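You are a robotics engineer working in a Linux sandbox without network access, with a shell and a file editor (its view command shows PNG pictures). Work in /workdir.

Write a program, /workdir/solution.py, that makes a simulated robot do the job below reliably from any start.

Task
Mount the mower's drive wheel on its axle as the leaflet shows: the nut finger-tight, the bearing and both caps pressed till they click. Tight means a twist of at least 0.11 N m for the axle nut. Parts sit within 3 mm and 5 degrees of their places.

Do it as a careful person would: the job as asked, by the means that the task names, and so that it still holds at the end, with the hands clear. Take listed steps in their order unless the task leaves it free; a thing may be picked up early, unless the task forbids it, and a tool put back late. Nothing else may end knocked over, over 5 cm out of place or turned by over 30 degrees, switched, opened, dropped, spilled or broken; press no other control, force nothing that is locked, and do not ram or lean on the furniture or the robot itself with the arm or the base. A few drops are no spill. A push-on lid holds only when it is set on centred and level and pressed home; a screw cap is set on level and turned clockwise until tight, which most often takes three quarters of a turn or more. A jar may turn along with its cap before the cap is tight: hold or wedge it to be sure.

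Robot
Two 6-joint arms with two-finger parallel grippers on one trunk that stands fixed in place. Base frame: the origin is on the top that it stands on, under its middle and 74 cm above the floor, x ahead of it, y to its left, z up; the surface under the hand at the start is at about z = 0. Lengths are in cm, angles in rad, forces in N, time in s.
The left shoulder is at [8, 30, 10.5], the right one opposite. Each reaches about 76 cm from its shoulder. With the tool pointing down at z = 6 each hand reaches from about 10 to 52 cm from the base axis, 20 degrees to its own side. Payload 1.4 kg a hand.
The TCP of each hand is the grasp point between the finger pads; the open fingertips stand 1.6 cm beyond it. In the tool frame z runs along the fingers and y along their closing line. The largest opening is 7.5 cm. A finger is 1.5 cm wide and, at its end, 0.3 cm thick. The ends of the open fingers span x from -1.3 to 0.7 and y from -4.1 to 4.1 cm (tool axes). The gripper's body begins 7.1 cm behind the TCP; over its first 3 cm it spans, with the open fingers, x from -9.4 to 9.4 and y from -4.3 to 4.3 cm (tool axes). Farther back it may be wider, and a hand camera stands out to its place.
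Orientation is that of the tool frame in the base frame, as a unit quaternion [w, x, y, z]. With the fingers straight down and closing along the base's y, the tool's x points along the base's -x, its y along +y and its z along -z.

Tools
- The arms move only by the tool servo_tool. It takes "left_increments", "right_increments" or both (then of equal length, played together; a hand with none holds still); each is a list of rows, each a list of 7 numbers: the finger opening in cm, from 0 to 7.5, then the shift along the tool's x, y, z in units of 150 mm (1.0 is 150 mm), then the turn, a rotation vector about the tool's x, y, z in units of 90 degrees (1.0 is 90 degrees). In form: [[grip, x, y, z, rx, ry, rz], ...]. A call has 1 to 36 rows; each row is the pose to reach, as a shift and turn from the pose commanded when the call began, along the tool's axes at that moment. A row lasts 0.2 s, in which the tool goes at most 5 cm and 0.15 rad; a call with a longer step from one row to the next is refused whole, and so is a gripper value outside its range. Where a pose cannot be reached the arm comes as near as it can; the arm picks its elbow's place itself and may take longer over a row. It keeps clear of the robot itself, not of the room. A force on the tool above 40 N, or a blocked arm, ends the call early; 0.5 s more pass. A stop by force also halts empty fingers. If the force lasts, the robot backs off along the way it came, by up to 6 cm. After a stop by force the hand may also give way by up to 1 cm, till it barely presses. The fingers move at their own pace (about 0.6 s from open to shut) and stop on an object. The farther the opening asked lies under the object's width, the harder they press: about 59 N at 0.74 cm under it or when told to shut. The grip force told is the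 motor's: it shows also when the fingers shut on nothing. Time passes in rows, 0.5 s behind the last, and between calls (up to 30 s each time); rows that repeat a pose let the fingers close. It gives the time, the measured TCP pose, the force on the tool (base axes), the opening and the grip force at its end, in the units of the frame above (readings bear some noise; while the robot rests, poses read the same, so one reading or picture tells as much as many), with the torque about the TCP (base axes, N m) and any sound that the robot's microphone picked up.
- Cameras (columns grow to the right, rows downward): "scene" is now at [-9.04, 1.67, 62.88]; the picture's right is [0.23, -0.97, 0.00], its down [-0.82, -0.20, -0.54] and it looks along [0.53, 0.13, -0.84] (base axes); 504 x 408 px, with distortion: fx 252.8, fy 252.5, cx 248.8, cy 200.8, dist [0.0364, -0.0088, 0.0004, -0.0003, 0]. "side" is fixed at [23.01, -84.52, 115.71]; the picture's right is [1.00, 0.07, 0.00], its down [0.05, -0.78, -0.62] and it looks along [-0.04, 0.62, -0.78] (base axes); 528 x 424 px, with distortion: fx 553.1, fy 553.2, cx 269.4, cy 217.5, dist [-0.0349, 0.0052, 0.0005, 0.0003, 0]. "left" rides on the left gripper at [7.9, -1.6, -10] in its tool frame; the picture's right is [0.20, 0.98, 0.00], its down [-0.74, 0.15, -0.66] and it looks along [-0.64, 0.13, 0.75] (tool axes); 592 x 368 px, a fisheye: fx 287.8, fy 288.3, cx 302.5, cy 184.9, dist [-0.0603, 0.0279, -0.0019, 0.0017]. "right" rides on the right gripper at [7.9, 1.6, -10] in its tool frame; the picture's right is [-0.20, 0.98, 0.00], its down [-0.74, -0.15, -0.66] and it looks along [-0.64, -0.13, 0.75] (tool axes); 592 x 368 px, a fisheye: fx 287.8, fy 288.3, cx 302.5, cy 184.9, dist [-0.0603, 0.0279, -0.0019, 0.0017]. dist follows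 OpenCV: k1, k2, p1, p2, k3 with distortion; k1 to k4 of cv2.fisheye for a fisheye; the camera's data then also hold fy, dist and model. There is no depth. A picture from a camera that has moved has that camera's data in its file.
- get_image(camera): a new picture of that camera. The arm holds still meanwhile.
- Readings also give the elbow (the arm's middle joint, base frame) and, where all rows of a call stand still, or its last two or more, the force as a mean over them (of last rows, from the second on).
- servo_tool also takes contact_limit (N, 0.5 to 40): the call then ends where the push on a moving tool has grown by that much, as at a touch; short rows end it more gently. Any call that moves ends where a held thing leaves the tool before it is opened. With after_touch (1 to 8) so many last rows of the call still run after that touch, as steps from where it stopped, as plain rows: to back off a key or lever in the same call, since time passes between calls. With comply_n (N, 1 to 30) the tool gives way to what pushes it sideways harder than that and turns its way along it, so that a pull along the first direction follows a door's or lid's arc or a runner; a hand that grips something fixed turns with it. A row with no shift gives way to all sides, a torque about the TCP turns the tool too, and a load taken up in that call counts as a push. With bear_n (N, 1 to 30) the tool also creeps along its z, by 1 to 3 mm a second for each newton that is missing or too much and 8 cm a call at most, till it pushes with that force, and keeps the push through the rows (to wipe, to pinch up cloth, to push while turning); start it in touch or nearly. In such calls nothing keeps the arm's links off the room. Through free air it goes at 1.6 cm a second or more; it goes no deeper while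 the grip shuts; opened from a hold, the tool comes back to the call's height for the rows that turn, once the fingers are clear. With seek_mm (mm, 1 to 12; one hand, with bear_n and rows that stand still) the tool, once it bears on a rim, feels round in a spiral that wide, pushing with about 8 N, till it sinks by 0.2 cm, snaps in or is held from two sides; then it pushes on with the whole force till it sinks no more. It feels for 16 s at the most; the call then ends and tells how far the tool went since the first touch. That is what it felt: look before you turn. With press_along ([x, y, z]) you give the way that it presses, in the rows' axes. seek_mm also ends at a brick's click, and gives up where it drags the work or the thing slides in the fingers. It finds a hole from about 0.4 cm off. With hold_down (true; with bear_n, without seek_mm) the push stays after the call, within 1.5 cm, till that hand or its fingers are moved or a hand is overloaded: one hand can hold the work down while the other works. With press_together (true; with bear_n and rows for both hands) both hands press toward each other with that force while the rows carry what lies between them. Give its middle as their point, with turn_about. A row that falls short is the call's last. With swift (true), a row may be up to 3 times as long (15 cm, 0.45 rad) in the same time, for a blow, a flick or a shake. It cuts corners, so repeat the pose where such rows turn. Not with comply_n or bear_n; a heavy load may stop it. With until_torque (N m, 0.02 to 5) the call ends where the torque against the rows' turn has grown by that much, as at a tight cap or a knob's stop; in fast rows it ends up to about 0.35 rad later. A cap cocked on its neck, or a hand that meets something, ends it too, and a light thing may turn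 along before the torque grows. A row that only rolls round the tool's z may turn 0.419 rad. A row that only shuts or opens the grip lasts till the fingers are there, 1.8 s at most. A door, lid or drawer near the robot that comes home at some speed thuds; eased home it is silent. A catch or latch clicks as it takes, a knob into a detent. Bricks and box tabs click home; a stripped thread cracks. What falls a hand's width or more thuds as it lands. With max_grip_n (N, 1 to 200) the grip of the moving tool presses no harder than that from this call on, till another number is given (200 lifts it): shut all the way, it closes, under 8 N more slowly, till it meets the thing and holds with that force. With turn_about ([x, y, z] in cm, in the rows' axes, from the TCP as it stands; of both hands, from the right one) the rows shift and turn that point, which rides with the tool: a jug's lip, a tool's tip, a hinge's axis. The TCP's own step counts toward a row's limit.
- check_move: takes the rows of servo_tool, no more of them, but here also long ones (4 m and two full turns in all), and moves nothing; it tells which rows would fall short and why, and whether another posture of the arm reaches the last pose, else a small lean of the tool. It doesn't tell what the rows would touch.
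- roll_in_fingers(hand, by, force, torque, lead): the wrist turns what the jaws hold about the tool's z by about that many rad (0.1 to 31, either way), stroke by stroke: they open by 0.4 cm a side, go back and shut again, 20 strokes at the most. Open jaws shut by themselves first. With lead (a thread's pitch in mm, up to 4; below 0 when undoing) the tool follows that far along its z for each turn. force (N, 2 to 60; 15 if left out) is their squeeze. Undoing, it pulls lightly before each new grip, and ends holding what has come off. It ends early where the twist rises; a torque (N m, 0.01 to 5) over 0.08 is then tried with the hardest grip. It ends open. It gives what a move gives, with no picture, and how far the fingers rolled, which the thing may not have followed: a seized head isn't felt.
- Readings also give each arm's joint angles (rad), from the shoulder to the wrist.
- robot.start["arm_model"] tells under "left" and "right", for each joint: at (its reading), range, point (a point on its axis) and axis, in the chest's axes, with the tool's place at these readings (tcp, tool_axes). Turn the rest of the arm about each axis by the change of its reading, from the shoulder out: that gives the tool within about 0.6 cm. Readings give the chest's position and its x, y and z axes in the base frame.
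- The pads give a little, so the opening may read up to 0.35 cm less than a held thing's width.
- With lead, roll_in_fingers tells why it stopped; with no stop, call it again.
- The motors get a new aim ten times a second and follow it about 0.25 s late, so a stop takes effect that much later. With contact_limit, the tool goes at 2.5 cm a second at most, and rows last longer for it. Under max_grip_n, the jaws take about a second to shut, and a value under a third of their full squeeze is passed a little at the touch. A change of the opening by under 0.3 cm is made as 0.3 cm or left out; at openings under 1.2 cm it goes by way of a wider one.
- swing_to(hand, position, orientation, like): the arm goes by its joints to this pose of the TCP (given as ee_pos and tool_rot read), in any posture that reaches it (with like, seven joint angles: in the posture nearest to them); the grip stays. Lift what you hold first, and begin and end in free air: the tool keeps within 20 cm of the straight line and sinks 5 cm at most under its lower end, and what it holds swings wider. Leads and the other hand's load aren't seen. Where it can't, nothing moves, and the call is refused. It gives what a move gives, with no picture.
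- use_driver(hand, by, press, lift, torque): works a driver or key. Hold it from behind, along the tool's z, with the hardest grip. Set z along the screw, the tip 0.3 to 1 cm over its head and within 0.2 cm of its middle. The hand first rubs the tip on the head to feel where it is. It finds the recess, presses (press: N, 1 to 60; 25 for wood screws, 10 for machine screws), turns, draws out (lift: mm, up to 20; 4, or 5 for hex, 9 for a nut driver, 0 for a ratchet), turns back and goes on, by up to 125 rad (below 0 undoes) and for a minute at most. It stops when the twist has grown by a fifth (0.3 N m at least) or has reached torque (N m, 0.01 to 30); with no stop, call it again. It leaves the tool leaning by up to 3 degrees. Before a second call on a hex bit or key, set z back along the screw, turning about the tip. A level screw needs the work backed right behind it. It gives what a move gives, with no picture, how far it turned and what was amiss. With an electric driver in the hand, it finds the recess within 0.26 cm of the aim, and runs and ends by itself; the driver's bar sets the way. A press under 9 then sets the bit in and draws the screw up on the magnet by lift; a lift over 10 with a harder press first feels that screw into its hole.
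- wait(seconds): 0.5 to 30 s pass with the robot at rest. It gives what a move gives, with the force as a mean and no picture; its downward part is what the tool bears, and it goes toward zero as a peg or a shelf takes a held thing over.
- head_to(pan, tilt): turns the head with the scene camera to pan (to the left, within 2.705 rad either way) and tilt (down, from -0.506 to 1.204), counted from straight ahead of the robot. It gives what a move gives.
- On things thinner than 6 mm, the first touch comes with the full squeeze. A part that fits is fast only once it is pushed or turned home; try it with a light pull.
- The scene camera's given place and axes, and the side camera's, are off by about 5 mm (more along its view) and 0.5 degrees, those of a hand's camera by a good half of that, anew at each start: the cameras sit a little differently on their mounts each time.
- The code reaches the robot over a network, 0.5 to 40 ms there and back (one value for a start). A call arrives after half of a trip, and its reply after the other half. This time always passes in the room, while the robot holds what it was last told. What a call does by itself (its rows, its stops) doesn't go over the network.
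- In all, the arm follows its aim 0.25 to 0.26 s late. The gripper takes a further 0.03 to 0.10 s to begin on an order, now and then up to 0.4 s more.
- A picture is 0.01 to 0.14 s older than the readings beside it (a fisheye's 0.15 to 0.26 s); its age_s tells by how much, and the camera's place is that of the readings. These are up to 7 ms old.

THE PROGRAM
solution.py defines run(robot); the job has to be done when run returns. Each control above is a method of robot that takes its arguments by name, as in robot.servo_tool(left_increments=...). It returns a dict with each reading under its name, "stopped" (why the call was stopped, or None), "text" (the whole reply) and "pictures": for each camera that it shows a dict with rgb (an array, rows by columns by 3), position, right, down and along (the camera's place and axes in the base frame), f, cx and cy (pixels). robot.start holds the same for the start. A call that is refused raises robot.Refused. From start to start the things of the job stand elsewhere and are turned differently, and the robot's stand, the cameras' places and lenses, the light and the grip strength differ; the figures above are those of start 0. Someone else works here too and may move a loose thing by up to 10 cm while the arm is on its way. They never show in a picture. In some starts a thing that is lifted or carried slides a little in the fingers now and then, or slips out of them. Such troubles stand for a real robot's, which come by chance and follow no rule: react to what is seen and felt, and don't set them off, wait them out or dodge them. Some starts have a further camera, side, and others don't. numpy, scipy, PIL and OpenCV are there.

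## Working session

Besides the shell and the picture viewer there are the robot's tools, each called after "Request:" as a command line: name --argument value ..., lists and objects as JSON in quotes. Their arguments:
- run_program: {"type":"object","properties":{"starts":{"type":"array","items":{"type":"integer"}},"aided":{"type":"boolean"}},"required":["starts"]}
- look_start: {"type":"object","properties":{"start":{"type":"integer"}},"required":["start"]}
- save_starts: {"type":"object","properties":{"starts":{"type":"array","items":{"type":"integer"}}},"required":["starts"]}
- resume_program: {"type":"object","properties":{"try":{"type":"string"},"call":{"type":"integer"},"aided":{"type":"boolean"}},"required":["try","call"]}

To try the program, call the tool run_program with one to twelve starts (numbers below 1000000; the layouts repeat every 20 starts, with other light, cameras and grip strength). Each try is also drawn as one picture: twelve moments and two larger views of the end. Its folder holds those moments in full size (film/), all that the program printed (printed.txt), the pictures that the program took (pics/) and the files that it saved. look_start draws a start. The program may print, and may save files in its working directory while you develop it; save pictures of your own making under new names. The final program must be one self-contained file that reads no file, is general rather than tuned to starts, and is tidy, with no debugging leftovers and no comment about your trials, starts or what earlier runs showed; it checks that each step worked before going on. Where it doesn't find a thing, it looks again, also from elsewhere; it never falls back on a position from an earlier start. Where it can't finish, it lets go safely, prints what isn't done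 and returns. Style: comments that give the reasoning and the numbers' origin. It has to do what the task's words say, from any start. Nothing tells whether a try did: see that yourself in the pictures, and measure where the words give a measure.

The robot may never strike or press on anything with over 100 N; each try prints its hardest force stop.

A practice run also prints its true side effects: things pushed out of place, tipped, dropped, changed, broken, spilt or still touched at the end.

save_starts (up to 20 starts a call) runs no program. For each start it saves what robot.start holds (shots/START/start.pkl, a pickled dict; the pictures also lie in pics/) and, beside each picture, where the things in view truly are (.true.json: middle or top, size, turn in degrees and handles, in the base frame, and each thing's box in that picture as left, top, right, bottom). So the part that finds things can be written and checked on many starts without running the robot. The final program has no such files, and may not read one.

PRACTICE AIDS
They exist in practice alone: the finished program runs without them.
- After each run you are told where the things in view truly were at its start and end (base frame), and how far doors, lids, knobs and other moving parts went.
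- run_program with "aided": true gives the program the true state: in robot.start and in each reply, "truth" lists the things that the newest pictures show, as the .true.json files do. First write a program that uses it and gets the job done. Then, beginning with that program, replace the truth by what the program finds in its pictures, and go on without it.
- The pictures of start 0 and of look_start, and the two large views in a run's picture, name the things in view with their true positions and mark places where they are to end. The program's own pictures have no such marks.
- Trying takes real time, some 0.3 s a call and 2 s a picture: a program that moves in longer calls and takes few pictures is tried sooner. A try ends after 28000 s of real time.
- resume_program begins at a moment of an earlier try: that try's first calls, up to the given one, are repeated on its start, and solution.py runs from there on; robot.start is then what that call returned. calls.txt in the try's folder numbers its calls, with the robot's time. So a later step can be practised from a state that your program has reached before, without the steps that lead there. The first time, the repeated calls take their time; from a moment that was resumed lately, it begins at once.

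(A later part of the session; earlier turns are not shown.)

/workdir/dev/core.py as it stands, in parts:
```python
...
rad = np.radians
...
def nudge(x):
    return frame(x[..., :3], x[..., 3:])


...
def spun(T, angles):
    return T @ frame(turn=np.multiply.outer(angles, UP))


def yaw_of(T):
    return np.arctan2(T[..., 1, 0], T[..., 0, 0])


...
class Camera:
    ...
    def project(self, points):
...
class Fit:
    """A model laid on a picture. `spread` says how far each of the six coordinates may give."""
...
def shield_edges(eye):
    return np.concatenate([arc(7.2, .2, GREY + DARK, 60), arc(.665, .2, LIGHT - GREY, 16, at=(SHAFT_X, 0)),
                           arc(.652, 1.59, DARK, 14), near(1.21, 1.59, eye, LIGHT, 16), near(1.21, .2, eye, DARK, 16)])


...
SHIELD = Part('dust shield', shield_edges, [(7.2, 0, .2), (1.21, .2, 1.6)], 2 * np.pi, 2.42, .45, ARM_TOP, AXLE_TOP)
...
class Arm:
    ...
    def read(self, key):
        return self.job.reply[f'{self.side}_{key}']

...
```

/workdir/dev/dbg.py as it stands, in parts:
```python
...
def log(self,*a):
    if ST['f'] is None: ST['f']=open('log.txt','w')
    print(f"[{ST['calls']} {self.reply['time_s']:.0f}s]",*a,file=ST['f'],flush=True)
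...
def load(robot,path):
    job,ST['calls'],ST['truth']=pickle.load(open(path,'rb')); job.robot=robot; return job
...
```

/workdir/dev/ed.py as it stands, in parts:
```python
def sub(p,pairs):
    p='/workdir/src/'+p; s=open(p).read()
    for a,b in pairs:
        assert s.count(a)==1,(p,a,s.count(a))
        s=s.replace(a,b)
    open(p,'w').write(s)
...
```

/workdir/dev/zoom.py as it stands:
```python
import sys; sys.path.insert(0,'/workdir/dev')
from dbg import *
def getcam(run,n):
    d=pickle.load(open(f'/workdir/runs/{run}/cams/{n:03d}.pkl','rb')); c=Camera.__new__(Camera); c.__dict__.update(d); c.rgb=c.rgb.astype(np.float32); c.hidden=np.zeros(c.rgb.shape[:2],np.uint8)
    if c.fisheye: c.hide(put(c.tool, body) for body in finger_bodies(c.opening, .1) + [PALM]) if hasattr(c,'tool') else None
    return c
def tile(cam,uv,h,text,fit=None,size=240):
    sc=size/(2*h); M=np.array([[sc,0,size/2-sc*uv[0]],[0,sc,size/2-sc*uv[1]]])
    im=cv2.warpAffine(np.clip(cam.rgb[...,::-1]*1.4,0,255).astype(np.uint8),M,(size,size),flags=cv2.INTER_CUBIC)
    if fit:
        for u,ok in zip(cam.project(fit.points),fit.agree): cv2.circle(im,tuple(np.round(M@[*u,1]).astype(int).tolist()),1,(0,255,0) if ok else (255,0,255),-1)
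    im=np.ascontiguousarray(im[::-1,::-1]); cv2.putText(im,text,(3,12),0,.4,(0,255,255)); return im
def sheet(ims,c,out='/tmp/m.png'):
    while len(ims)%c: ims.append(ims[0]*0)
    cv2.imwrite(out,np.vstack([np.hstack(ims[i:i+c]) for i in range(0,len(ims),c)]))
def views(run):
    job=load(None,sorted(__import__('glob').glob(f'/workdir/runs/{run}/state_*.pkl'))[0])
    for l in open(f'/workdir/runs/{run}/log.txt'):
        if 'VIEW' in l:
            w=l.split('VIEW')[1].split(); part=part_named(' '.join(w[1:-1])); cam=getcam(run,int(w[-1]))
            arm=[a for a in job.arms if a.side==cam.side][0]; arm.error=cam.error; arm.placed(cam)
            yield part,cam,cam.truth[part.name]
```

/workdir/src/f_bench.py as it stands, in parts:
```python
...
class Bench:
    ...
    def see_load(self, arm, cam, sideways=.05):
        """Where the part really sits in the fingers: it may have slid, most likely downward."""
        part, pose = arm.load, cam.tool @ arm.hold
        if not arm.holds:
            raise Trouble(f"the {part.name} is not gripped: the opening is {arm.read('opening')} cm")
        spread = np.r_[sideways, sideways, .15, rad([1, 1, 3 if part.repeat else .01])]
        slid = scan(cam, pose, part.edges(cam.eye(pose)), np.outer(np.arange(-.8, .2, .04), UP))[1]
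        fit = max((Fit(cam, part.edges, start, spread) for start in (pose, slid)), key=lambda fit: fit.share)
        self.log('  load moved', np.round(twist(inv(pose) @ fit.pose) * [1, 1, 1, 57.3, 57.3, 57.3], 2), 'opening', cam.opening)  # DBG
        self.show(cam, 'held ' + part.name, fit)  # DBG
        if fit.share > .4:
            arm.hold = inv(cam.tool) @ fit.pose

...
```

```bash
cd /workdir && ls runs/042_start15/fits | grep "held_dust" | head -6; python3 - <<'E'
import cv2,glob,numpy as np
fs=sorted(glob.glob('/workdir/runs/042_start15/fits/*held_dust*png'))[:6]
ims=[cv2.resize(cv2.imread(f),(520,360)) for f in fs]
cv2.imwrite('/tmp/m.png',np.vstack([np.hstack(ims[:3]),np.hstack(ims[3:])]))
E
for r in runs/041_start*; do awk '/saved before_dust/,/saved before_pinion_gear/' $r/log.txt | grep "load moved" | awk -F'[][]' '{n=split($4,a," "); printf "%s ", a[n]}'; echo; done
```

```text
033_held_dust_shield.png
034_held_dust_shield.png
035_held_dust_shield.png
037_held_dust_shield.png
039_held_dust_shield.png
041_held_dust_shield.png
-0.47 1.95 -0.85 0.01 0.7 -0.61 -0.04 
-0.23 -1.69 1.93 0.05 
0.33 1.32 -1.03 -0.07 
-0.69 0. 0.24 0.07 
0.04 -0.09 0.28 0.05 
-0.64 0.35 0.14 0.28 
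-0.9 -2.98 2.38 0.27 1.5 -1.38 0.12 -0.51 -0.13 
0.1 -1.24 0.58 0.2 0.13 0.02 -0.13 
-0.62 0.47 -0.33 -0.06 
-0.51 -0.15 0.15 0.03 
-0.22 1.32 -1.28 0.15 
0.77 0.51 -0.76 -0.04 
```

View /tmp/m.png

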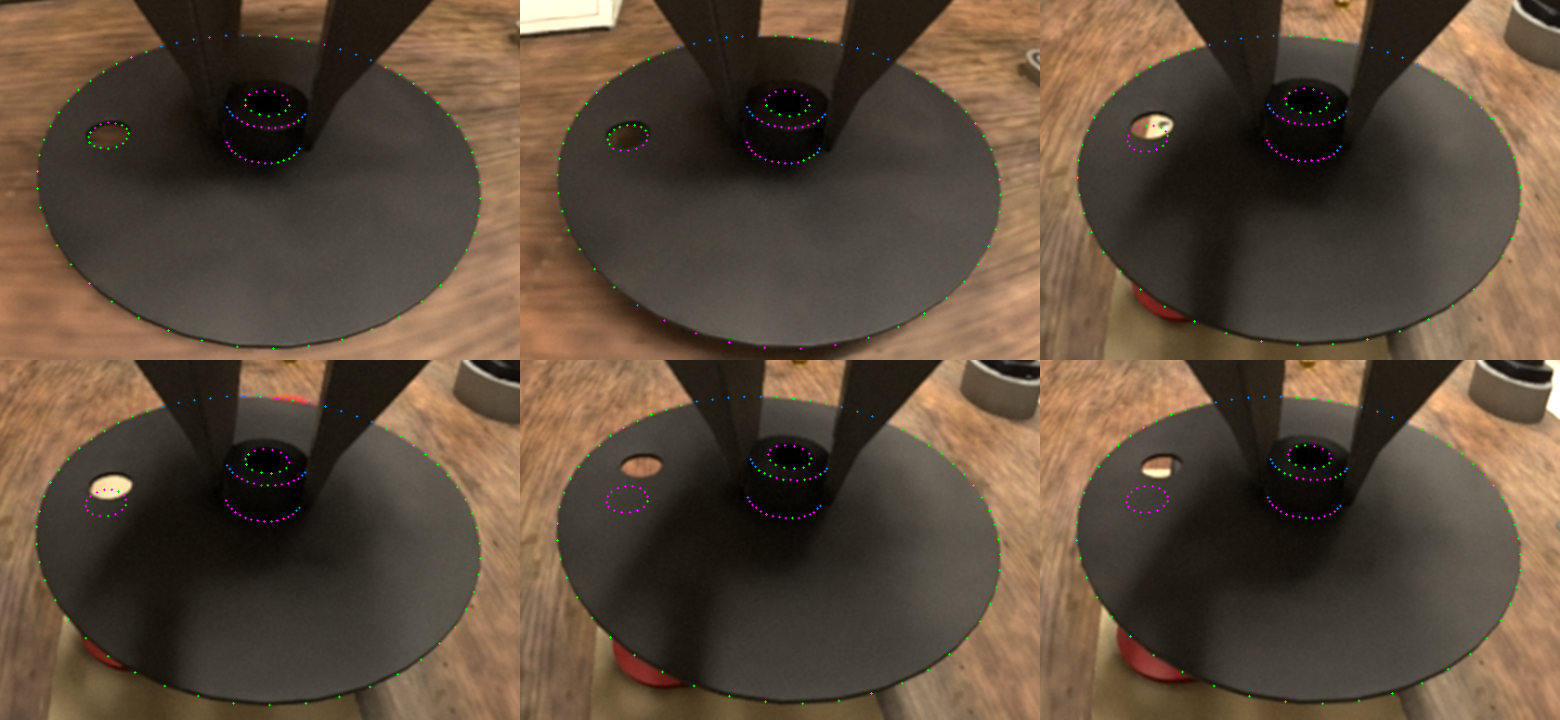

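```bash
cd /workdir && cat > /tmp/t2.py <<'E'
import sys,glob; sys.path.insert(0,'/workdir/dev')
from zoom import *
ims=[]
for run in sorted(glob.glob('/workdir/runs/04[12]_start*')):
    run=os.path.basename(run); out=[]
    for l in open(f'/workdir/runs/{run}/log.txt'):
        if 'held dust shield' in l:
            n=int(l.split(' pic ')[1].split()[0]); cam=getcam(run,n)
            k=int(l.split('fit ')[1].split()[0]); _,_,rel,hid,share=pickle.load(open(f'/workdir/runs/{run}/fits/{k:03d}.pkl','rb'))
            cam.hidden=hid.astype(np.uint8)
            if not hasattr(cam,'tool'): 
                cam.tool=cam.pose@inv(MOUNTS[cam.side]@nudge(cam.error[MOUNT]))
            pose=cam.pose@rel
            spread=np.r_[.05,.05,.15,rad([1,1,3])]
            f0=Fit(cam,SHIELD.edges,pose,spread)
            fs=[Fit(cam,SHIELD.edges,T,spread) for T in spun(pose,rad([0,-4,4,-8,8,-12,12]))]
            f=max(fs,key=lambda f:f.merit)
            d=np.degrees(yaw_of(inv(pose)@f.pose))
            out.append(f'{d:.1f}({f.merit-f0.merit:.0f})')
            if abs(d)>1.3 and len(ims)<40:
                uv=cam.project(put(f.pose,np.array([[5.,0,.2]])))[0]
                ims+=[tile(cam,uv,35,f'{run[-8:]} {n} old',f0,150),tile(cam,uv,35,f'new {d:.1f}',f,150)]
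    print(run,' '.join(out))
sheet(ims,10)
E
python3 /tmp/t2.py
```

```text
041_start1000 0.0(0) -7.4(2) 11.6(2) -0.0(0) -14.7(3) 0.0(0) -0.0(0)
041_start1001 -0.0(0) 11.6(3) 0.0(0) 0.0(0)
041_start1002 0.0(0) -0.0(0) 0.0(0) 0.0(0)
041_start1003 -0.0(0) 0.0(0) -0.0(0) 0.0(0)
041_start1004 0.0(0) -0.0(0) 0.0(0) 0.0(0)
041_start1005 0.0(0) 0.0(0) 0.1(0) 0.1(0)
041_start1006 -0.0(0) 6.0(2) 0.1(0) 0.0(0) -13.7(0) 0.0(0) 0.0(0) 0.0(0) -0.0(0)
041_start1007 0.0(0) 4.1(1) 12.9(1) -0.0(0) 1.0(0) 0.1(0) 0.0(0)
041_start1008 0.5(0) 0.1(0) -0.0(0) 0.6(1)
041_start1009 -0.0(0) 0.0(0) -0.0(0) 0.0(0)
041_start1010 -0.0(0) 0.1(0) -0.0(0) 0.0(0)
041_start1011 0.3(0) 12.1(2) -0.3(0) -0.2(1)
042_start0 -0.0(0) -10.9(4) 4.0(0) -0.1(0) 0.1(0) 0.0(0) 0.0(0)
042_start12 0.0(0) 0.0(0) -0.0(0) -0.0(0)
042_start14 0.5(0) 0.0(0) 0.1(0) -0.1(0) 12.8(1) -0.0(0) 0.0(0) 0.0(0) 0.0(0) 0.0(0)
042_start15 0.0(0) 0.1(0) -7.1(11) -9.4(13) -5.0(0) -11.5(3) -12.4(3) -0.0(0) 0.0(0) -0.0(0) 0.0(0)
042_start16 0.0(0) 4.7(1) 0.1(0) -0.0(0)
042_start17 0.0(0) 0.0(0) -0.2(0) -0.0(0)
042_start19 0.0(0) 0.0(0) -0.0(0) -0.0(0)
042_start28 1.3(1) -0.1(0) 13.5(6) 0.0(0) -8.6(2) -0.0(0) -0.1(0)
042_start3 -0.0(0) 0.0(0) -0.0(0) -0.0(0)
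042_start48 -12.0(2) 12.2(2) -12.0(1) -0.1(0)
042_start6 -0.0(0) -0.0(0) -11.5(1) 0.0(0) -0.1(0) 0.0(0) 0.1(0)
042_start8 -1.7(0) -0.5(0) 4.0(3) 0.0(0) 4.3(2) -0.1(0) 0.0(0)
```

View /tmp/m.png

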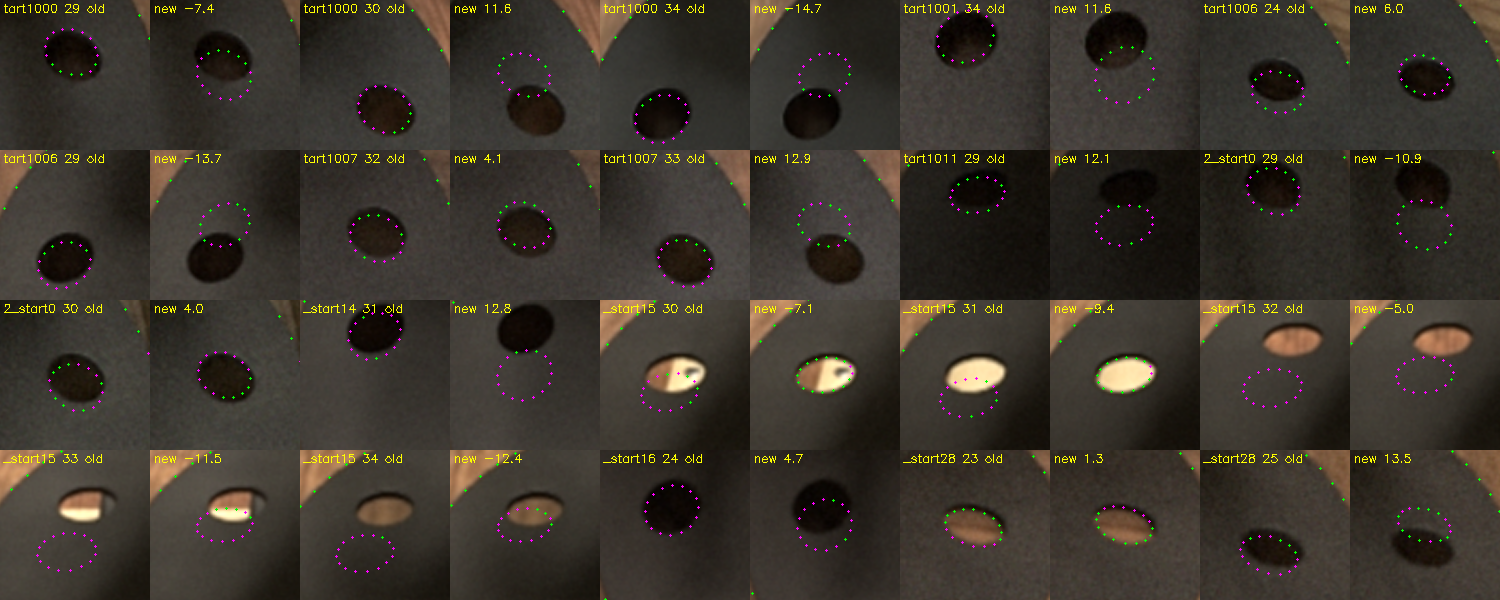

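```bash
cd /workdir && cat > /tmp/t2.py <<'E'
import sys,glob; sys.path.insert(0,'/workdir/dev')
from zoom import *
def edges(eye):
    m=shield_edges(eye); m[60:76,9:]=0; return m
ims=[]
for run in sorted(glob.glob('/workdir/runs/04[12]_start*')):
    run=os.path.basename(run); out=[]; prev=None; first=None
    for l in open(f'/workdir/runs/{run}/log.txt'):
        if 'choose' in l: prev=None
        if 'held dust shield' in l:
            n=int(l.split(' pic ')[1].split()[0]); cam=getcam(run,n)
            k=int(l.split('fit ')[1].split()[0]); _,_,rel,hid,share=pickle.load(open(f'/workdir/runs/{run}/fits/{k:03d}.pkl','rb'))
            cam.hidden=hid.astype(np.uint8)
            if prev is None: prev=first=rel; out.append('|')
            pose=cam.pose@spun(rel,yaw_of(inv(rel)@prev))
            spread=np.r_[.05,.05,.15,rad([1,1,3])]
            fs=[Fit(cam,edges,T,spread) for T in spun(pose,rad([0,-5,5,-10,10]))]
            f=max(fs,key=lambda f:f.merit); prev=inv(cam.pose)@f.pose
            d=np.degrees(yaw_of(inv(first)@prev)); o=np.degrees(yaw_of(inv(first)@rel))
            out.append(f'{d:.1f}/{o:.1f}({f.agree[60:76].sum()})')
            if abs(d-o)>1.3 and len(ims)<40:
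                uv=cam.project(put(f.pose,np.array([[5.,0,.2]])))[0]
                ims+=[tile(cam,uv,35,f'{run[-4:]} {n} {d:.1f}/{o:.1f}',f,150)]
    print(run,' '.join(out))
sheet(ims,10)
E
python3 /tmp/t2.py
```

```text
041_start1000 | 0.0/0.0(15) 0.5/2.0(9) -0.0/1.1(9) | -0.0/-0.0(15) -0.1/0.7(7) 0.1/0.1(14) 0.0/0.0(14)
041_start1001 | -0.0/0.0(14) 10.2/-1.7(13) 0.2/0.2(12) 0.3/0.3(14)
041_start1002 | 0.0/0.0(13) 0.1/1.3(9) 0.3/0.3(13) 0.2/0.2(13)
041_start1003 | -0.2/0.0(11) -0.1/0.0(14) 0.2/0.2(13) 0.3/0.3(14)
041_start1004 | 0.1/0.0(15) -0.1/-0.1(14) 0.2/0.2(13) 0.3/0.2(16)
041_start1005 | 0.2/0.0(16) -0.0/0.3(12) 0.6/0.5(14) 0.8/0.8(13)
041_start1006 | 0.0/0.0(12) 0.6/-3.0(10) 0.6/-0.6(7) | -0.0/0.0(14) -0.1/1.5(8) 0.2/0.1(12) 0.2/0.2(13) -0.3/-0.3(14) -0.4/-0.4(14)
041_start1007 | -0.0/0.0(14) -0.3/-1.2(10) 0.1/-0.7(8) | -0.0/-0.0(15) -0.2/0.1(7) 0.2/0.1(14) 0.0/0.0(14)
041_start1008 | 0.5/-0.0(11) 0.5/0.5(12) 0.1/0.1(10) 0.8/0.1(12)
041_start1009 | -0.0/0.0(8) -0.1/-0.2(9) 1.9/-0.0(10) 0.1/0.0(7)
041_start1010 | 0.0/-0.0(16) 0.3/1.3(7) -0.0/0.0(13) 0.2/0.2(12)
041_start1011 | -2.6/-0.0(8) -1.4/0.5(8) -0.6/-0.3(14) -0.3/-0.3(13)
042_start0 | 0.0/-0.0(16) 0.3/-1.4(8) 0.3/-2.0(8) | -0.0/-0.0(15) 0.3/0.8(8) 0.3/0.3(14) 0.1/0.1(14)
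042_start12 | 0.0/-0.0(16) -0.3/-0.3(12) -0.2/-0.1(14) -0.1/-0.1(15)
042_start14 | 1.7/0.0(13) 2.0/0.2(11) 0.3/0.2(12) | -0.1/0.0(16) -0.6/0.9(7) | -0.0/0.0(0) | -0.1/-0.0(14) -1.5/0.5(9) 0.2/0.2(14) 0.2/0.2(14)
042_start15 | -0.3/-0.0(12) -0.0/1.2(8) -4.1/3.2(12) -4.1/5.4(14) -14.3/7.0(11) -13.9/7.1(12) -14.8/5.0(11) | -0.0/0.0(16) -1.5/0.6(8) 0.0/0.0(13) 0.3/0.3(13)
042_start16 | 0.0/0.0(14) -1.9/-0.0(8) -0.3/-0.3(13) -0.3/-0.3(13)
042_start17 | 0.1/0.0(15) -0.1/-0.2(11) -0.7/-0.3(14) -0.3/-0.4(15)
042_start19 | -0.2/-0.0(11) -5.5/0.4(10) -0.3/-0.3(13) -0.9/-0.7(10)
042_start28 | -0.0/0.0(10) 0.1/0.0(9) 2.4/-1.0(11) | -0.0/0.0(15) 0.4/0.1(10) -0.3/-0.3(13) -0.3/-0.3(14)
042_start3 | -0.1/-0.0(13) 1.5/-0.4(10) -0.1/-0.2(14) -0.2/-0.2(14)
042_start48 | -10.0/-0.0(0) 0.2/-0.2(2) 11.8/-0.2(5) -0.4/-0.4(2)
042_start6 | -0.1/0.0(14) 0.4/-2.6(9) 1.0/-2.7(10) | 0.0/0.0(10) -1.0/0.2(12) 0.3/0.3(10) 0.4/0.4(9)
042_start8 | -1.8/0.0(13) -1.9/-1.3(11) 0.0/-1.5(7) | -0.0/-0.0(15) 0.2/-1.8(7) -2.8/-2.8(15) -2.9/-2.9(15)
```

View /tmp/m.png

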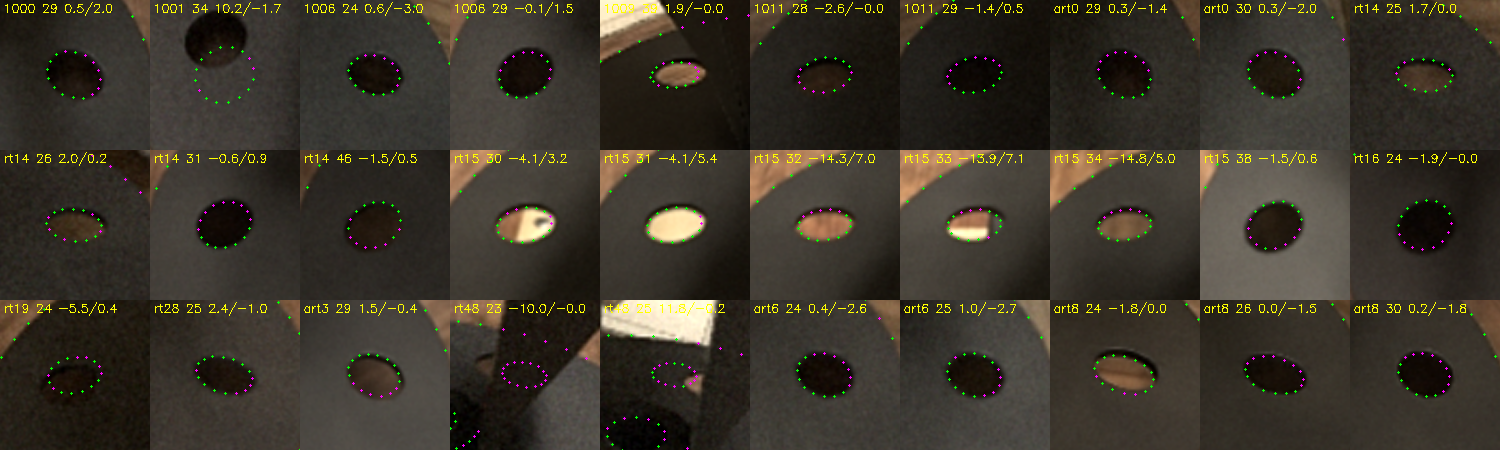

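```bash
cd /workdir && python3 - <<'E'
import sys; sys.path.insert(0,'dev')
from ed import *
sub('f_bench.py',[('''for start in (pose, slid)), key=lambda fit: fit.share)
''','''for start in (pose, slid)), key=lambda fit: fit.share)
        if part is SHIELD:               # it may have turned as well; a side hole that shows is worth over 10 in merit
            turned = max((Fit(cam, part.edges, T, spread) for T in spun(fit.pose, rad([-15, -10, -5, 5, 10, 15]))), key=lambda fit: fit.merit)
            fit = turned if turned.merit > fit.merit + 7 else fit
''')])
E
python3 build.py final && python3 -c "import ast;ast.parse(open('solution.py').read())" && wc -l solution.py && grep -n "DBG\|self.log\|self.show" solution.py | head; cat build.py; (nohup python3 dev/t_drop.py 042_start17 040_start{0,1,13,18,3,4,5,7,8} 038_start{0,1,13,18,2,3,4,7,8} > /tmp/drop_new.txt 2>&1 &)
```

```text
1878 solution.py
import glob,sys,re
src=''.join(open(f).read() for f in sorted(glob.glob('/workdir/src/[a-z]_*.py')))
open('/workdir/dev/core.py','w').write(src)
if 'final' in sys.argv:
    out=''.join(l for l in src.splitlines(True) if not l.rstrip().endswith('# DBG'))
    open('/workdir/solution.py','w').write(out)
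```

Request:
run_program --starts '[1012,1013,1014,1015,1016,1017,1018,1019,1020,1021,1022,1023]'

```text
start 1012: the program ran to its end; ended at 859 s after 453 calls; force stops 0; side effects: none; picture: runs/043_start1012/film.png
truly, at the start (base frame, cm): dust shield middle [33.1, -43.4, 0.8], turned 94.0 degrees; pinion gear middle [36.2, -28.5, 0.7], turned 23.0 degrees; drive wheel middle [22.4, 5.1, 2.2], turned -124.0 degrees; pinion cap middle [20.0, -28.1, 0.5], turned 73.0 degrees; wheel bearing middle [25.1, -24.9, 0.6], turned -153.0 degrees; axle nut middle [15.7, -60.9, 0.6], turned -33.0 degrees; hub cap middle [57.1, -54.0, 1.5], turned -47.0 degrees; paint can middle [66.0, 34.0, 7.9], turned -70.0 degrees; wheel leaflet middle [57.6, -3.9, 13.3], turned -71.0 degrees
truly, at the end (base frame, cm): dust shield middle [31.5, -13.9, 3.1], turned -90.0 degrees; pinion gear middle [36.5, -14.0, 3.3], turned 130.0 degrees; drive wheel middle [31.5, -14.0, 4.9], turned -153.0 degrees; pinion cap middle [36.5, -14.0, 4.5], turned 142.0 degrees; wheel bearing middle [31.5, -14.0, 6.7], turned -170.0 degrees; axle nut middle [31.5, -14.0, 8.0], turned 167.0 degrees; hub cap middle [31.5, -14.0, 7.6], turned 13.0 degrees; insulator block middle [30.7, -79.3, 0.7], turned -82.0 degrees; paint can middle [66.0, 34.0, 7.9], turned -70.0 degrees
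Trouble: the dust shield is not where it was seen
The drive wheel is mounted.

start 1013: the program ran to its end; ended at 989 s after 515 calls; force stops 0; side effects: none; picture: runs/043_start1013/film.png
truly, at the start (base frame, cm): dust shield middle [43.7, -13.4, 0.8], turned -14.0 degrees; pinion gear middle [18.5, -31.8, 0.7], turned 161.0 degrees; drive wheel middle [38.7, 39.6, 2.2], turned -54.0 degrees; pinion cap middle [29.0, -13.8, 0.5], turned -7.0 degrees; wheel bearing middle [34.4, -28.3, 0.6], turned 41.0 degrees; axle nut middle [26.8, -21.7, 0.6], turned 68.0 degrees; hub cap middle [41.6, -27.7, 1.5], turned 107.0 degrees; carburetor middle [40.7, -49.5, 2.6], turned -102.0 degrees; insulator block middle [30.7, -49.3, 0.7], turned -82.0 degrees; wheel leaflet middle [64.8, 16.5, 13.3], turned -89.0 degrees; hank of rope middle [69.0, -33.0, 4.4], turned -84.0 degrees; carburetor gasket middle [37.0, -60.0, 1.5], turned -90.0 degrees; spacer plate middle [43.5, -60.0, 1.6], turned -90.0 degrees; gasket stand middle [37.0, -60.0, 0.7], turned -90.0 degrees; port gasket middle [30.5, -60.0, 1.5], turned -90.0 degrees; paint can middle [66.0, 64.0, 7.9], turned -70.0 degrees
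truly, at the end (base frame, cm): dust shield middle [31.5, 16.1, 3.1], turned -91.0 degrees; pinion gear middle [36.5, 16.0, 3.3], turned 159.0 degrees; drive wheel middle [31.5, 16.0, 4.9], turned -94.0 degrees; wheel bearing middle [31.5, 16.0, 6.7], turned 61.0 degrees; axle nut middle [31.5, 16.0, 8.0], turned -69.0 degrees; hub cap middle [31.5, 16.0, 7.6], turned -123.0 degrees; insulator block middle [30.7, -49.3, 0.7], turned -82.0 degrees; port gasket middle [30.5, -60.0, 1.5], turned -90.0 degrees; carburetor gasket middle [37.0, -60.0, 1.5], turned -90.0 degrees; gasket stand middle [37.0, -60.0, 0.7], turned -90.0 degrees; carburetor middle [40.7, -49.5, 2.6], turned -102.0 degrees; spacer plate middle [43.5, -60.0, 1.6], turned -90.0 degrees
The drive wheel is mounted.

start 1014: the program ran to its end; ended at 993 s after 519 calls; force stops 0; side effects: none; picture: runs/043_start1014/film.png
truly, at the start (base frame, cm): dust shield middle [53.5, -22.0, 0.8], turned -170.0 degrees; pinion gear middle [58.8, -1.7, 0.7], turned 79.0 degrees; drive wheel middle [38.7, 54.1, 2.2], turned -130.0 degrees; pinion cap middle [27.1, -0.3, 0.5], turned -2.0 degrees; wheel bearing middle [49.7, 4.7, 0.6], turned -133.0 degrees; axle nut middle [42.1, -7.7, 0.6], turned -148.0 degrees; hub cap middle [37.7, -29.5, 1.5], turned -163.0 degrees; carburetor middle [40.7, -49.5, 2.6], turned -102.0 degrees; wheel leaflet middle [64.2, 24.0, 13.3], turned -90.0 degrees; insulator block middle [30.7, -49.3, 0.7], turned -82.0 degrees; hank of rope middle [69.0, -33.0, 4.4], turned -84.0 degrees; carburetor gasket middle [37.0, -60.0, 1.5], turned -90.0 degrees; spacer plate middle [43.5, -60.0, 1.6], turned -90.0 degrees; gasket stand middle [37.0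, -60.0, 0.7], turned -90.0 degrees; port gasket middle [30.5, -60.0, 1.5], turned -90.0 degrees; paint can middle [66.0, 64.0, 7.9], turned -70.0 degrees
truly, at the end (base frame, cm): dust shield middle [31.5, 16.1, 3.1], turned -91.0 degrees; pinion gear middle [36.5, 16.0, 3.3], turned 116.0 degrees; drive wheel middle [31.5, 16.0, 4.9], turned 170.0 degrees; pinion cap middle [36.5, 16.0, 4.5], turned 59.0 degrees; wheel bearing middle [31.5, 16.0, 6.7], turned -45.0 degrees; axle nut middle [31.5, 16.0, 8.0], turned 50.0 degrees; hub cap middle [31.5, 16.0, 7.6], turned -3.0 degrees; insulator block middle [30.7, -49.3, 0.7], turned -82.0 degrees; port gasket middle [30.5, -60.0, 1.5], turned -90.0 degrees; carburetor gasket middle [37.0, -60.0, 1.5], turned -90.0 degrees; gasket stand middle [37.0, -60.0, 0.7], turned -90.0 degrees; carburetor middle [40.7, -49.5, 2.6], turned -102.0 degrees; spacer plate middle [43.5, -60.0, 1.6], turned -90.0 degrees
The drive wheel is mounted.

start 1015: the program ran to its end; ended at 818 s after 430 calls; force stops 0; side effects: none; picture: runs/043_start1015/film.png
truly, at the start (base frame, cm): dust shield middle [42.4, -3.5, 0.8], turned -8.0 degrees; pinion gear middle [35.4, 9.0, 0.7], turned 148.0 degrees; drive wheel middle [24.6, 52.2, 2.2], turned -22.0 degrees; pinion cap middle [26.1, 21.0, 0.5], turned 63.0 degrees; wheel bearing middle [47.9, -21.3, 0.6], turned -58.0 degrees; axle nut middle [22.5, -9.4, 0.6], turned -39.0 degrees; hub cap middle [26.0, 7.6, 1.5], turned 155.0 degrees; carburetor middle [40.7, -39.5, 2.6], turned -102.0 degrees; insulator block middle [30.7, -39.3, 0.7], turned -82.0 degrees; carburetor gasket middle [37.0, -50.0, 1.5], turned -90.0 degrees; spacer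 plate middle [43.5, -50.0, 1.6], turned -90.0 degrees; gasket stand middle [37.0, -50.0, 0.7], turned -90.0 degrees; port gasket middle [30.5, -50.0, 1.5], turned -90.0 degrees; wheel leaflet middle [65.9, 25.0, 13.3], turned -90.0 degrees; hank of rope middle [69.0, -23.0, 4.4], turned -84.0 degrees
truly, at the end (base frame, cm): dust shield middle [31.5, 26.1, 3.1], turned -91.0 degrees; pinion gear middle [36.5, 26.0, 3.3], turned -131.0 degrees; drive wheel middle [31.5, 26.0, 4.9], turned -72.0 degrees; pinion cap middle [36.5, 26.0, 4.5], turned 103.0 degrees; axle nut middle [31.5, 26.0, 8.0], turned 68.0 degrees; hub cap middle [31.5, 26.0, 7.6], turned -156.0 degrees; port gasket middle [30.5, -50.0, 1.5], turned -90.0 degrees; insulator block middle [30.7, -39.3, 0.7], turned -82.0 degrees; carburetor gasket middle [37.0, -50.0, 1.5], turned -90.0 degrees; gasket stand middle [37.0, -50.0, 0.7], turned -90.0 degrees; carburetor middle [40.7, -39.5, 2.6], turned -102.0 degrees; spacer plate middle [43.5, -50.0, 1.6], turned -90.0 degrees
The drive wheel is mounted.

start 1016: the program ran to its end; ended at 874 s after 460 calls; force stops 0; side effects: none; picture: runs/043_start1016/film.png
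truly, at the start (base frame, cm): dust shield middle [39.1, -5.2, 0.8], turned -120.0 degrees; pinion gear middle [35.7, -21.8, 0.7], turned -75.0 degrees; drive wheel middle [30.9, 46.9, 2.2], turned 114.0 degrees; pinion cap middle [21.3, -19.3, 0.5], turned -153.0 degrees; wheel bearing middle [15.4, -19.1, 0.6], turned 173.0 degrees; axle nut middle [48.3, 20.0, 0.6], turned 135.0 degrees; hub cap middle [11.9, 2.6, 1.5], turned -56.0 degrees; carburetor middle [40.7, -39.5, 2.6], turned -102.0 degrees; insulator block middle [30.7, -39.3, 0.7], turned -82.0 degrees; wheel leaflet middle [62.7, 35.4, 13.3], turned -90.0 degrees; carburetor gasket middle [37.0, -50.0, 1.5], turned -90.0 degrees; spacer plate middle [43.5, -50.0, 1.6], turned -90.0 degrees; gasket stand middle [37.0, -50.0, 0.7], turned -90.0 degrees; port gasket middle [30.5, -50.0, 1.5], turned -90.0 degrees; hank of rope middle [69.0, -23.0, 4.4], turned -84.0 degrees
truly, at the end (base frame, cm): dust shield middle [31.5, 26.1, 3.1], turned -91.0 degrees; pinion gear middle [36.5, 26.0, 3.3], turned 37.0 degrees; drive wheel middle [31.5, 26.0, 4.9], turned 76.0 degrees; pinion cap middle [36.5, 26.0, 4.5], turned -69.0 degrees; wheel bearing middle [31.5, 26.0, 6.7], turned -38.0 degrees; axle nut middle [31.5, 26.0, 8.0], turned -111.0 degrees; hub cap middle [31.5, 26.0, 7.6], turned -37.0 degrees; port gasket middle [30.5, -50.0, 1.5], turned -90.0 degrees; insulator block middle [30.7, -39.3, 0.7], turned -82.0 degrees; carburetor gasket middle [37.0, -50.0, 1.5], turned -90.0 degrees; gasket stand middle [37.0, -50.0, 0.7], turned -90.0 degrees; carburetor middle [40.7, -39.5, 2.6], turned -102.0 degrees; spacer plate middle [43.5, -50.0, 1.6], turned -90.0 degrees; air cleaner base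 middle [30.5, -87.0, 0.6], turned -86.0 degrees
The drive wheel is mounted.

start 1017: the program ran to its end; ended at 992 s after 542 calls; force stops 0; side effects: none; picture: runs/043_start1017/film.png
truly, at the start (base frame, cm): dust shield middle [29.4, -4.9, 0.8], turned 79.0 degrees; pinion gear middle [19.9, -19.2, 0.7], turned 142.0 degrees; drive wheel middle [29.1, 49.4, 2.2], turned -80.0 degrees; pinion cap middle [40.4, -18.1, 0.5], turned 10.0 degrees; wheel bearing middle [41.9, 12.5, 0.6], turned -81.0 degrees; axle nut middle [13.9, -19.4, 0.6], turned -114.0 degrees; hub cap middle [6.5, 8.4, 1.5], turned -158.0 degrees; hank of rope middle [59.0, -33.0, 4.4], turned -84.0 degrees; wheel leaflet middle [55.9, 15.0, 13.3], turned -90.0 degrees; carburetor middle [30.7, -49.5, 2.6], turned -102.0 degrees; insulator block middle [20.7, -49.3, 0.7], turned -82.0 degrees; spacer plate middle [33.5, -60.0, 1.6], turned -90.0 degrees; carburetor gasket middle [27.0, -60.0, 1.5], turned -90.0 degrees; gasket stand middle [27.0, -60.0, 0.7], turned -90.0 degrees; paint can middle [56.0, 64.0, 7.9], turned -70.0 degrees
truly, at the end (base frame, cm): dust shield middle [21.5, 16.0, 3.1], turned -89.0 degrees; pinion gear middle [26.5, 16.0, 3.3], turned 169.0 degrees; drive wheel middle [21.5, 16.0, 4.9], turned -170.0 degrees; pinion cap middle [26.5, 16.0, 4.5], turned 147.0 degrees; wheel bearing middle [21.5, 16.0, 6.7], turned -162.0 degrees; axle nut middle [21.5, 16.0, 8.0], turned 100.0 degrees; hub cap middle [21.5, 16.0, 7.6], turned -77.0 degrees; insulator block middle [20.7, -49.3, 0.7], turned -82.0 degrees; port gasket middle [20.5, -60.0, 1.5], turned -90.0 degrees; carburetor gasket middle [27.0, -60.0, 1.5], turned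 -90.0 degrees; carburetor middle [30.7, -49.5, 2.6], turned -102.0 degrees; gasket stand middle [27.0, -60.0, 0.7], turned -90.0 degrees; spacer plate middle [33.5, -60.0, 1.6], turned -90.0 degrees
Trouble: the pinion cap does not click
Trouble: the pinion cap does not click
The drive wheel is mounted.

start 1018: the program ran to its end; ended at 942 s after 482 calls; force stops 0; side effects: none; picture: runs/043_start1018/film.png
truly, at the start (base frame, cm): dust shield middle [45.5, -13.4, 0.8], turned -61.0 degrees; pinion gear middle [16.9, -28.4, 0.7], turned -61.0 degrees; drive wheel middle [28.0, 39.9, 2.2], turned -106.0 degrees; pinion cap middle [22.4, 4.9, 0.5], turned -146.0 degrees; wheel bearing middle [27.9, -11.8, 0.6], turned -86.0 degrees; axle nut middle [28.6, 1.3, 0.6], turned 90.0 degrees; hub cap middle [50.5, -34.0, 1.5], turned -178.0 degrees; wheel leaflet middle [57.7, 25.8, 13.3], turned -106.0 degrees; carburetor middle [40.7, -49.5, 2.6], turned -102.0 degrees; insulator block middle [30.7, -49.3, 0.7], turned -82.0 degrees; hank of rope middle [69.0, -33.0, 4.4], turned -84.0 degrees; carburetor gasket middle [37.0, -60.0, 1.5], turned -90.0 degrees; spacer plate middle [43.5, -60.0, 1.6], turned -90.0 degrees; gasket stand middle [37.0, -60.0, 0.7], turned -90.0 degrees; port gasket middle [30.5, -60.0, 1.5], turned -90.0 degrees; paint can middle [66.0, 64.0, 7.9], turned -70.0 degrees
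truly, at the end (base frame, cm): dust shield middle [31.5, 16.0, 3.1], turned -91.0 degrees; pinion gear middle [36.5, 16.0, 3.3], turned -21.0 degrees; drive wheel middle [31.5, 16.0, 4.9], turned -156.0 degrees; pinion cap middle [36.5, 16.0, 4.5], turned -163.0 degrees; axle nut middle [31.5, 16.0, 8.0], turned 51.0 degrees; hub cap middle [31.5, 16.0, 7.6], turned -69.0 degrees; insulator block middle [30.7, -49.3, 0.7], turned -82.0 degrees; port gasket middle [30.5, -60.0, 1.5], turned -90.0 degrees; carburetor gasket middle [37.0, -60.0, 1.5], turned -90.0 degrees; gasket stand middle [37.0, -60.0, 0.7], turned -90.0 degrees; carburetor middle [40.7, -49.5, 2.6], turned -102.0 degrees; spacer plate middle [43.5, -60.0, 1.6], turned -90.0 degrees
The drive wheel is mounted.

start 1019: the program ran to its end; ended at 960 s after 509 calls; force stops 0; side effects: none; picture: runs/043_start1019/film.png
truly, at the start (base frame, cm): dust shield middle [31.2, -10.9, 0.8], turned -60.0 degrees; pinion gear middle [17.4, 0.5, 0.7], turned 73.0 degrees; drive wheel middle [26.4, 45.4, 2.2], turned 130.0 degrees; pinion cap middle [32.9, 4.7, 0.5], turned 175.0 degrees; wheel bearing middle [0.9, -9.8, 0.6], turned 141.0 degrees; axle nut middle [8.9, -5.5, 0.6], turned -29.0 degrees; hub cap middle [34.2, -29.0, 1.5], turned -150.0 degrees; wheel leaflet middle [54.7, 15.3, 13.3], turned -92.0 degrees; hank of rope middle [59.0, -33.0, 4.4], turned -84.0 degrees; carburetor middle [30.7, -49.5, 2.6], turned -102.0 degrees; insulator block middle [20.7, -49.3, 0.7], turned -82.0 degrees; spacer plate middle [33.5, -60.0, 1.6], turned -90.0 degrees; carburetor gasket middle [27.0, -60.0, 1.5], turned -90.0 degrees; gasket stand middle [27.0, -60.0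, 0.7], turned -90.0 degrees; paint can middle [56.0, 64.0, 7.9], turned -70.0 degrees
truly, at the end (base frame, cm): dust shield middle [21.5, 16.1, 3.1], turned -89.0 degrees; pinion gear middle [26.5, 16.0, 3.3], turned 125.0 degrees; drive wheel middle [21.5, 16.0, 4.9], turned 60.0 degrees; pinion cap middle [26.5, 16.0, 4.5], turned 155.0 degrees; wheel bearing middle [21.5, 16.0, 6.7], turned 150.0 degrees; axle nut middle [21.5, 16.0, 8.0], turned 19.0 degrees; hub cap middle [21.5, 16.0, 7.6], turned -39.0 degrees; insulator block middle [20.7, -49.3, 0.7], turned -82.0 degrees; port gasket middle [20.5, -60.0, 1.5], turned -90.0 degrees; carburetor middle [30.7, -49.5, 2.6], turned -102.0 degrees; carburetor gasket middle [27.0, -60.0, 1.5], turned -90.0 degrees; gasket stand middle [27.0, -60.0, 0.7], turned -90.0 degrees; spacer plate middle [33.5, -60.0, 1.6], turned -90.0 degrees
The drive wheel is mounted.

start 1020: the program ran to its end; ended at 971 s after 518 calls; force stops 0; side effects: none; picture: runs/043_start1020/film.png
truly, at the start (base frame, cm): dust shield middle [43.4, -21.3, 0.8], turned -85.0 degrees; pinion gear middle [36.3, 16.4, 0.7], turned 13.0 degrees; drive wheel middle [29.0, 44.9, 2.2], turned -28.0 degrees; pinion cap middle [28.9, -14.9, 0.5], turned 43.0 degrees; wheel bearing middle [42.4, 3.8, 0.6], turned 32.0 degrees; axle nut middle [30.4, -35.9, 0.6], turned 153.0 degrees; hub cap middle [11.6, -3.9, 1.5], turned 25.0 degrees; wheel leaflet middle [57.9, 20.5, 13.3], turned -84.0 degrees; carburetor middle [35.7, -49.5, 2.6], turned -102.0 degrees; hank of rope middle [64.0, -33.0, 4.4], turned -84.0 degrees; insulator block middle [25.7, -49.3, 0.7], turned -82.0 degrees; spacer plate middle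 [38.5, -60.0, 1.6], turned -90.0 degrees; carburetor gasket middle [32.0, -60.0, 1.5], turned -90.0 degrees; gasket stand middle [32.0, -60.0, 0.7], turned -90.0 degrees; port gasket middle [25.5, -60.0, 1.5], turned -90.0 degrees; paint can middle [61.0, 64.0, 7.9], turned -70.0 degrees
truly, at the end (base frame, cm): dust shield middle [26.5, 16.1, 3.1], turned -90.0 degrees; pinion gear middle [31.5, 16.0, 3.3], turned -10.0 degrees; drive wheel middle [26.5, 16.0, 4.9], turned -99.0 degrees; wheel bearing middle [26.5, 16.0, 6.7], turned -29.0 degrees; axle nut middle [26.5, 16.0, 8.0], turned 47.0 degrees; hub cap middle [26.5, 16.0, 7.6], turned 64.0 degrees; insulator block middle [25.7, -49.3, 0.7], turned -82.0 degrees; port gasket middle [25.5, -60.0, 1.5], turned -90.0 degrees; carburetor gasket middle [32.0, -60.0, 1.5], turned -90.0 degrees; gasket stand middle [32.0, -60.0, 0.7], turned -90.0 degrees; carburetor middle [35.7, -49.5, 2.6], turned -102.0 degrees; spacer plate middle [38.5, -60.0, 1.6], turned -90.0 degrees
Trouble: the right arm was stopped: stopped in row 9 (right hand): the held thing left the tool; the commanded pose is now the measured one
Trouble: the drive wheel is not where it was seen
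Trouble: the left arm was stopped: stopped in row 8 (left hand): the held thing left the tool; the commanded pose is now the measured one
The drive wheel is mounted.

start 1021: the program ran to its end; ended at 1380 s after 696 calls; force stops 0; side effects: none; picture: runs/043_start1021/film.png
truly, at the start (base frame, cm): dust shield middle [32.7, -5.4, 0.8], turned -83.0 degrees; pinion gear middle [45.9, 24.8, 0.7], turned 4.0 degrees; drive wheel middle [24.8, 53.2, 2.2], turned 34.0 degrees; pinion cap middle [23.0, 26.1, 0.5], turned 138.0 degrees; wheel bearing middle [16.9, 17.9, 0.6], turned -138.0 degrees; axle nut middle [13.7, -11.0, 0.6], turned 89.0 degrees; hub cap middle [48.9, -6.4, 1.5], turned -66.0 degrees; carburetor middle [40.7, -39.5, 2.6], turned -102.0 degrees; insulator block middle [30.7, -39.3, 0.7], turned -82.0 degrees; carburetor gasket middle [37.0, -50.0, 1.5], turned -90.0 degrees; spacer plate middle [43.5, -50.0, 1.6], turned -90.0 degrees; wheel leaflet middle [63.1, 34.1, 13.3], turned -80.0 degrees; gasket stand middle [37.0, -50.0, 0.7], turned -90.0 degrees; port gasket middle [30.5, -50.0, 1.5], turned -90.0 degrees; hank of rope middle [69.0, -23.0, 4.4], turned -84.0 degrees
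truly, at the end (base frame, cm): dust shield middle [31.5, 26.1, 3.1], turned -89.0 degrees; pinion gear middle [36.5, 26.0, 3.3], turned 98.0 degrees; drive wheel middle [31.5, 26.0, 4.9], turned -25.0 degrees; pinion cap middle [36.5, 26.0, 4.5], turned -145.0 degrees; wheel bearing middle [31.5, 26.0, 6.7], turned -136.0 degrees; axle nut middle [31.5, 26.0, 8.0], turned -112.0 degrees; hub cap middle [31.5, 26.0, 7.6], turned 23.0 degrees; port gasket middle [30.5, -50.0, 1.5], turned -90.0 degrees; insulator block middle [30.7, -39.3, 0.7], turned -82.0 degrees; carburetor gasket middle [37.0, -50.0, 1.5], turned -90.0 degrees; gasket stand middle [37.0, -50.0, 0.7], turned -90.0 degrees; carburetor middle [40.7, -39.5, 2.6], turned -102.0 degrees; spacer plate middle [43.5, -50.0, 1.6], turned -90.0 degrees; air cleaner base middle [30.5, -87.0, 0.6], turned -86.0 degrees
Trouble: the left arm was stopped: stopped in row 5 (left hand): the held thing left the tool; the commanded pose is now the measured one
Trouble: the pinion cap does not click
Trouble: the pinion cap does not click
Trouble: the left arm was stopped: stopped in row 7 (left hand): the held thing left the tool; the commanded pose is now the measured one
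Trouble: the fallen wheel bearing is not gripped: the opening is 0.0 cm
Trouble: the right arm was stopped: stopped in row 8 (right hand): the held thing left the tool; the commanded pose is now the measured one
Trouble: the axle nut is not where it was seen
The drive wheel is mounted.

start 1022: the program ran to its end; ended at 788 s after 403 calls; force stops 0; side effects: none; picture: runs/043_start1022/film.png
truly, at the start (base frame, cm): dust shield middle [43.3, 15.3, 0.8], turned -74.0 degrees; pinion gear middle [17.3, 28.4, 0.7], turned 13.0 degrees; drive wheel middle [19.1, 62.4, 2.2], turned -138.0 degrees; pinion cap middle [25.6, 13.2, 0.5], turned -117.0 degrees; wheel bearing middle [22.3, 22.8, 0.6], turned -28.0 degrees; axle nut middle [23.7, -9.4, 0.6], turned 6.0 degrees; hub cap middle [18.4, 2.8, 1.5], turned -144.0 degrees; carburetor middle [40.7, -29.5, 2.6], turned -102.0 degrees; insulator block middle [30.7, -29.3, 0.7], turned -82.0 degrees; carburetor gasket middle [37.0, -40.0, 1.5], turned -90.0 degrees; spacer plate middle [43.5, -40.0, 1.6], turned -90.0 degrees; gasket stand middle [37.0, -40.0, 0.7], turned -90.0 degrees; port gasket middle [30.5, -40.0, 1.5], turned -90.0 degrees; wheel leaflet middle [64.5, 33.9, 13.3], turned -89.0 degrees; hank of rope middle [69.0, -13.0, 4.4], turned -84.0 degrees; carburetor leaflet middle [65.9, -63.0, 13.3], turned -90.0 degrees
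truly, at the end (base frame, cm): dust shield middle [31.5, 36.0, 3.1], turned -91.0 degrees; pinion gear middle [36.5, 36.0, 3.3], turned -39.0 degrees; drive wheel middle [31.5, 36.0, 4.9], turned 172.0 degrees; pinion cap middle [36.5, 36.0, 4.5], turned -78.0 degrees; wheel bearing middle [31.5, 36.0, 6.7], turned -79.0 degrees; axle nut middle [31.5, 36.0, 8.0], turned -90.0 degrees; hub cap middle [31.5, 36.0, 7.6], turned -74.0 degrees; port gasket middle [30.5, -40.0, 1.5], turned -90.0 degrees; carburetor gasket middle [37.0, -40.0, 1.5], turned -90.0 degrees; gasket stand middle [37.0, -40.0, 0.7], turned -90.0 degrees; insulator block middle [30.7, -29.3, 0.7], turned -82.0 degrees; spacer plate middle [43.5, -40.0, 1.6], turned -90.0 degrees; air cleaner base middle [30.5, -77.0, 0.6], turned -86.0 degrees; carburetor middle [40.7, -29.5, 2.6], turned -102.0 degrees; foam pad middle [39.5, -77.0, 0.5], turned -85.0 degrees
Trouble: the wheel bearing is not on its seat
The drive wheel is mounted.

start 1023: the program ran to its end; ended at 1141 s after 581 calls; force stops 0; side effects: none; picture: runs/043_start1023/film.png
truly, at the start (base frame, cm): dust shield middle [35.9, -6.4, 0.8], turned 139.0 degrees; pinion gear middle [20.0, -0.7, 0.7], turned 26.0 degrees; drive wheel middle [37.2, 36.6, 2.2], turned 100.0 degrees; pinion cap middle [25.2, 10.6, 0.5], turned 125.0 degrees; wheel bearing middle [27.0, -22.4, 0.6], turned -172.0 degrees; axle nut middle [26.3, -36.9, 0.6], turned 123.0 degrees; hub cap middle [37.4, -27.9, 1.5], turned 105.0 degrees; carburetor middle [40.7, -49.5, 2.6], turned -102.0 degrees; insulator block middle [30.7, -49.3, 0.7], turned -82.0 degrees; hank of rope middle [69.0, -33.0, 4.4], turned -84.0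 degrees; wheel leaflet middle [64.4, 10.0, 13.3], turned -95.0 degrees; carburetor gasket middle [37.0, -60.0, 1.5], turned -90.0 degrees; spacer plate middle [43.5, -60.0, 1.6], turned -90.0 degrees; gasket stand middle [37.0, -60.0, 0.7], turned -90.0 degrees; port gasket middle [30.5, -60.0, 1.5], turned -90.0 degrees; paint can middle [66.0, 64.0, 7.9], turned -70.0 degrees
truly, at the end (base frame, cm): dust shield middle [31.5, 16.0, 3.1], turned -90.0 degrees; pinion gear middle [36.5, 16.0, 3.3], turned -133.0 degrees; drive wheel middle [31.5, 16.0, 4.9], turned 61.0 degrees; pinion cap middle [36.5, 16.0, 4.5], turned 175.0 degrees; wheel bearing middle [31.5, 16.0, 6.7], turned -71.0 degrees; axle nut middle [31.5, 16.0, 8.0], turned -9.0 degrees; hub cap middle [31.5, 16.0, 7.6], turned -85.0 degrees; insulator block middle [30.7, -49.3, 0.7], turned -82.0 degrees; port gasket middle [30.5, -60.0, 1.5], turned -90.0 degrees; carburetor gasket middle [37.0, -60.0, 1.5], turned -90.0 degrees; gasket stand middle [37.0, -60.0, 0.7], turned -90.0 degrees; carburetor middle [40.7, -49.5, 2.6], turned -102.0 degrees; spacer plate middle [43.5, -60.0, 1.6], turned -90.0 degrees
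Trouble: the left arm was stopped: stopped in row 7 (left hand): the held thing left the tool; the commanded pose is now the measured one
Trouble: the left arm was stopped: stopped in row 4 (left hand): the held thing left the tool; the commanded pose is now the measured one
Trouble: the hub cap is not where it was seen
The drive wheel is mounted.
```

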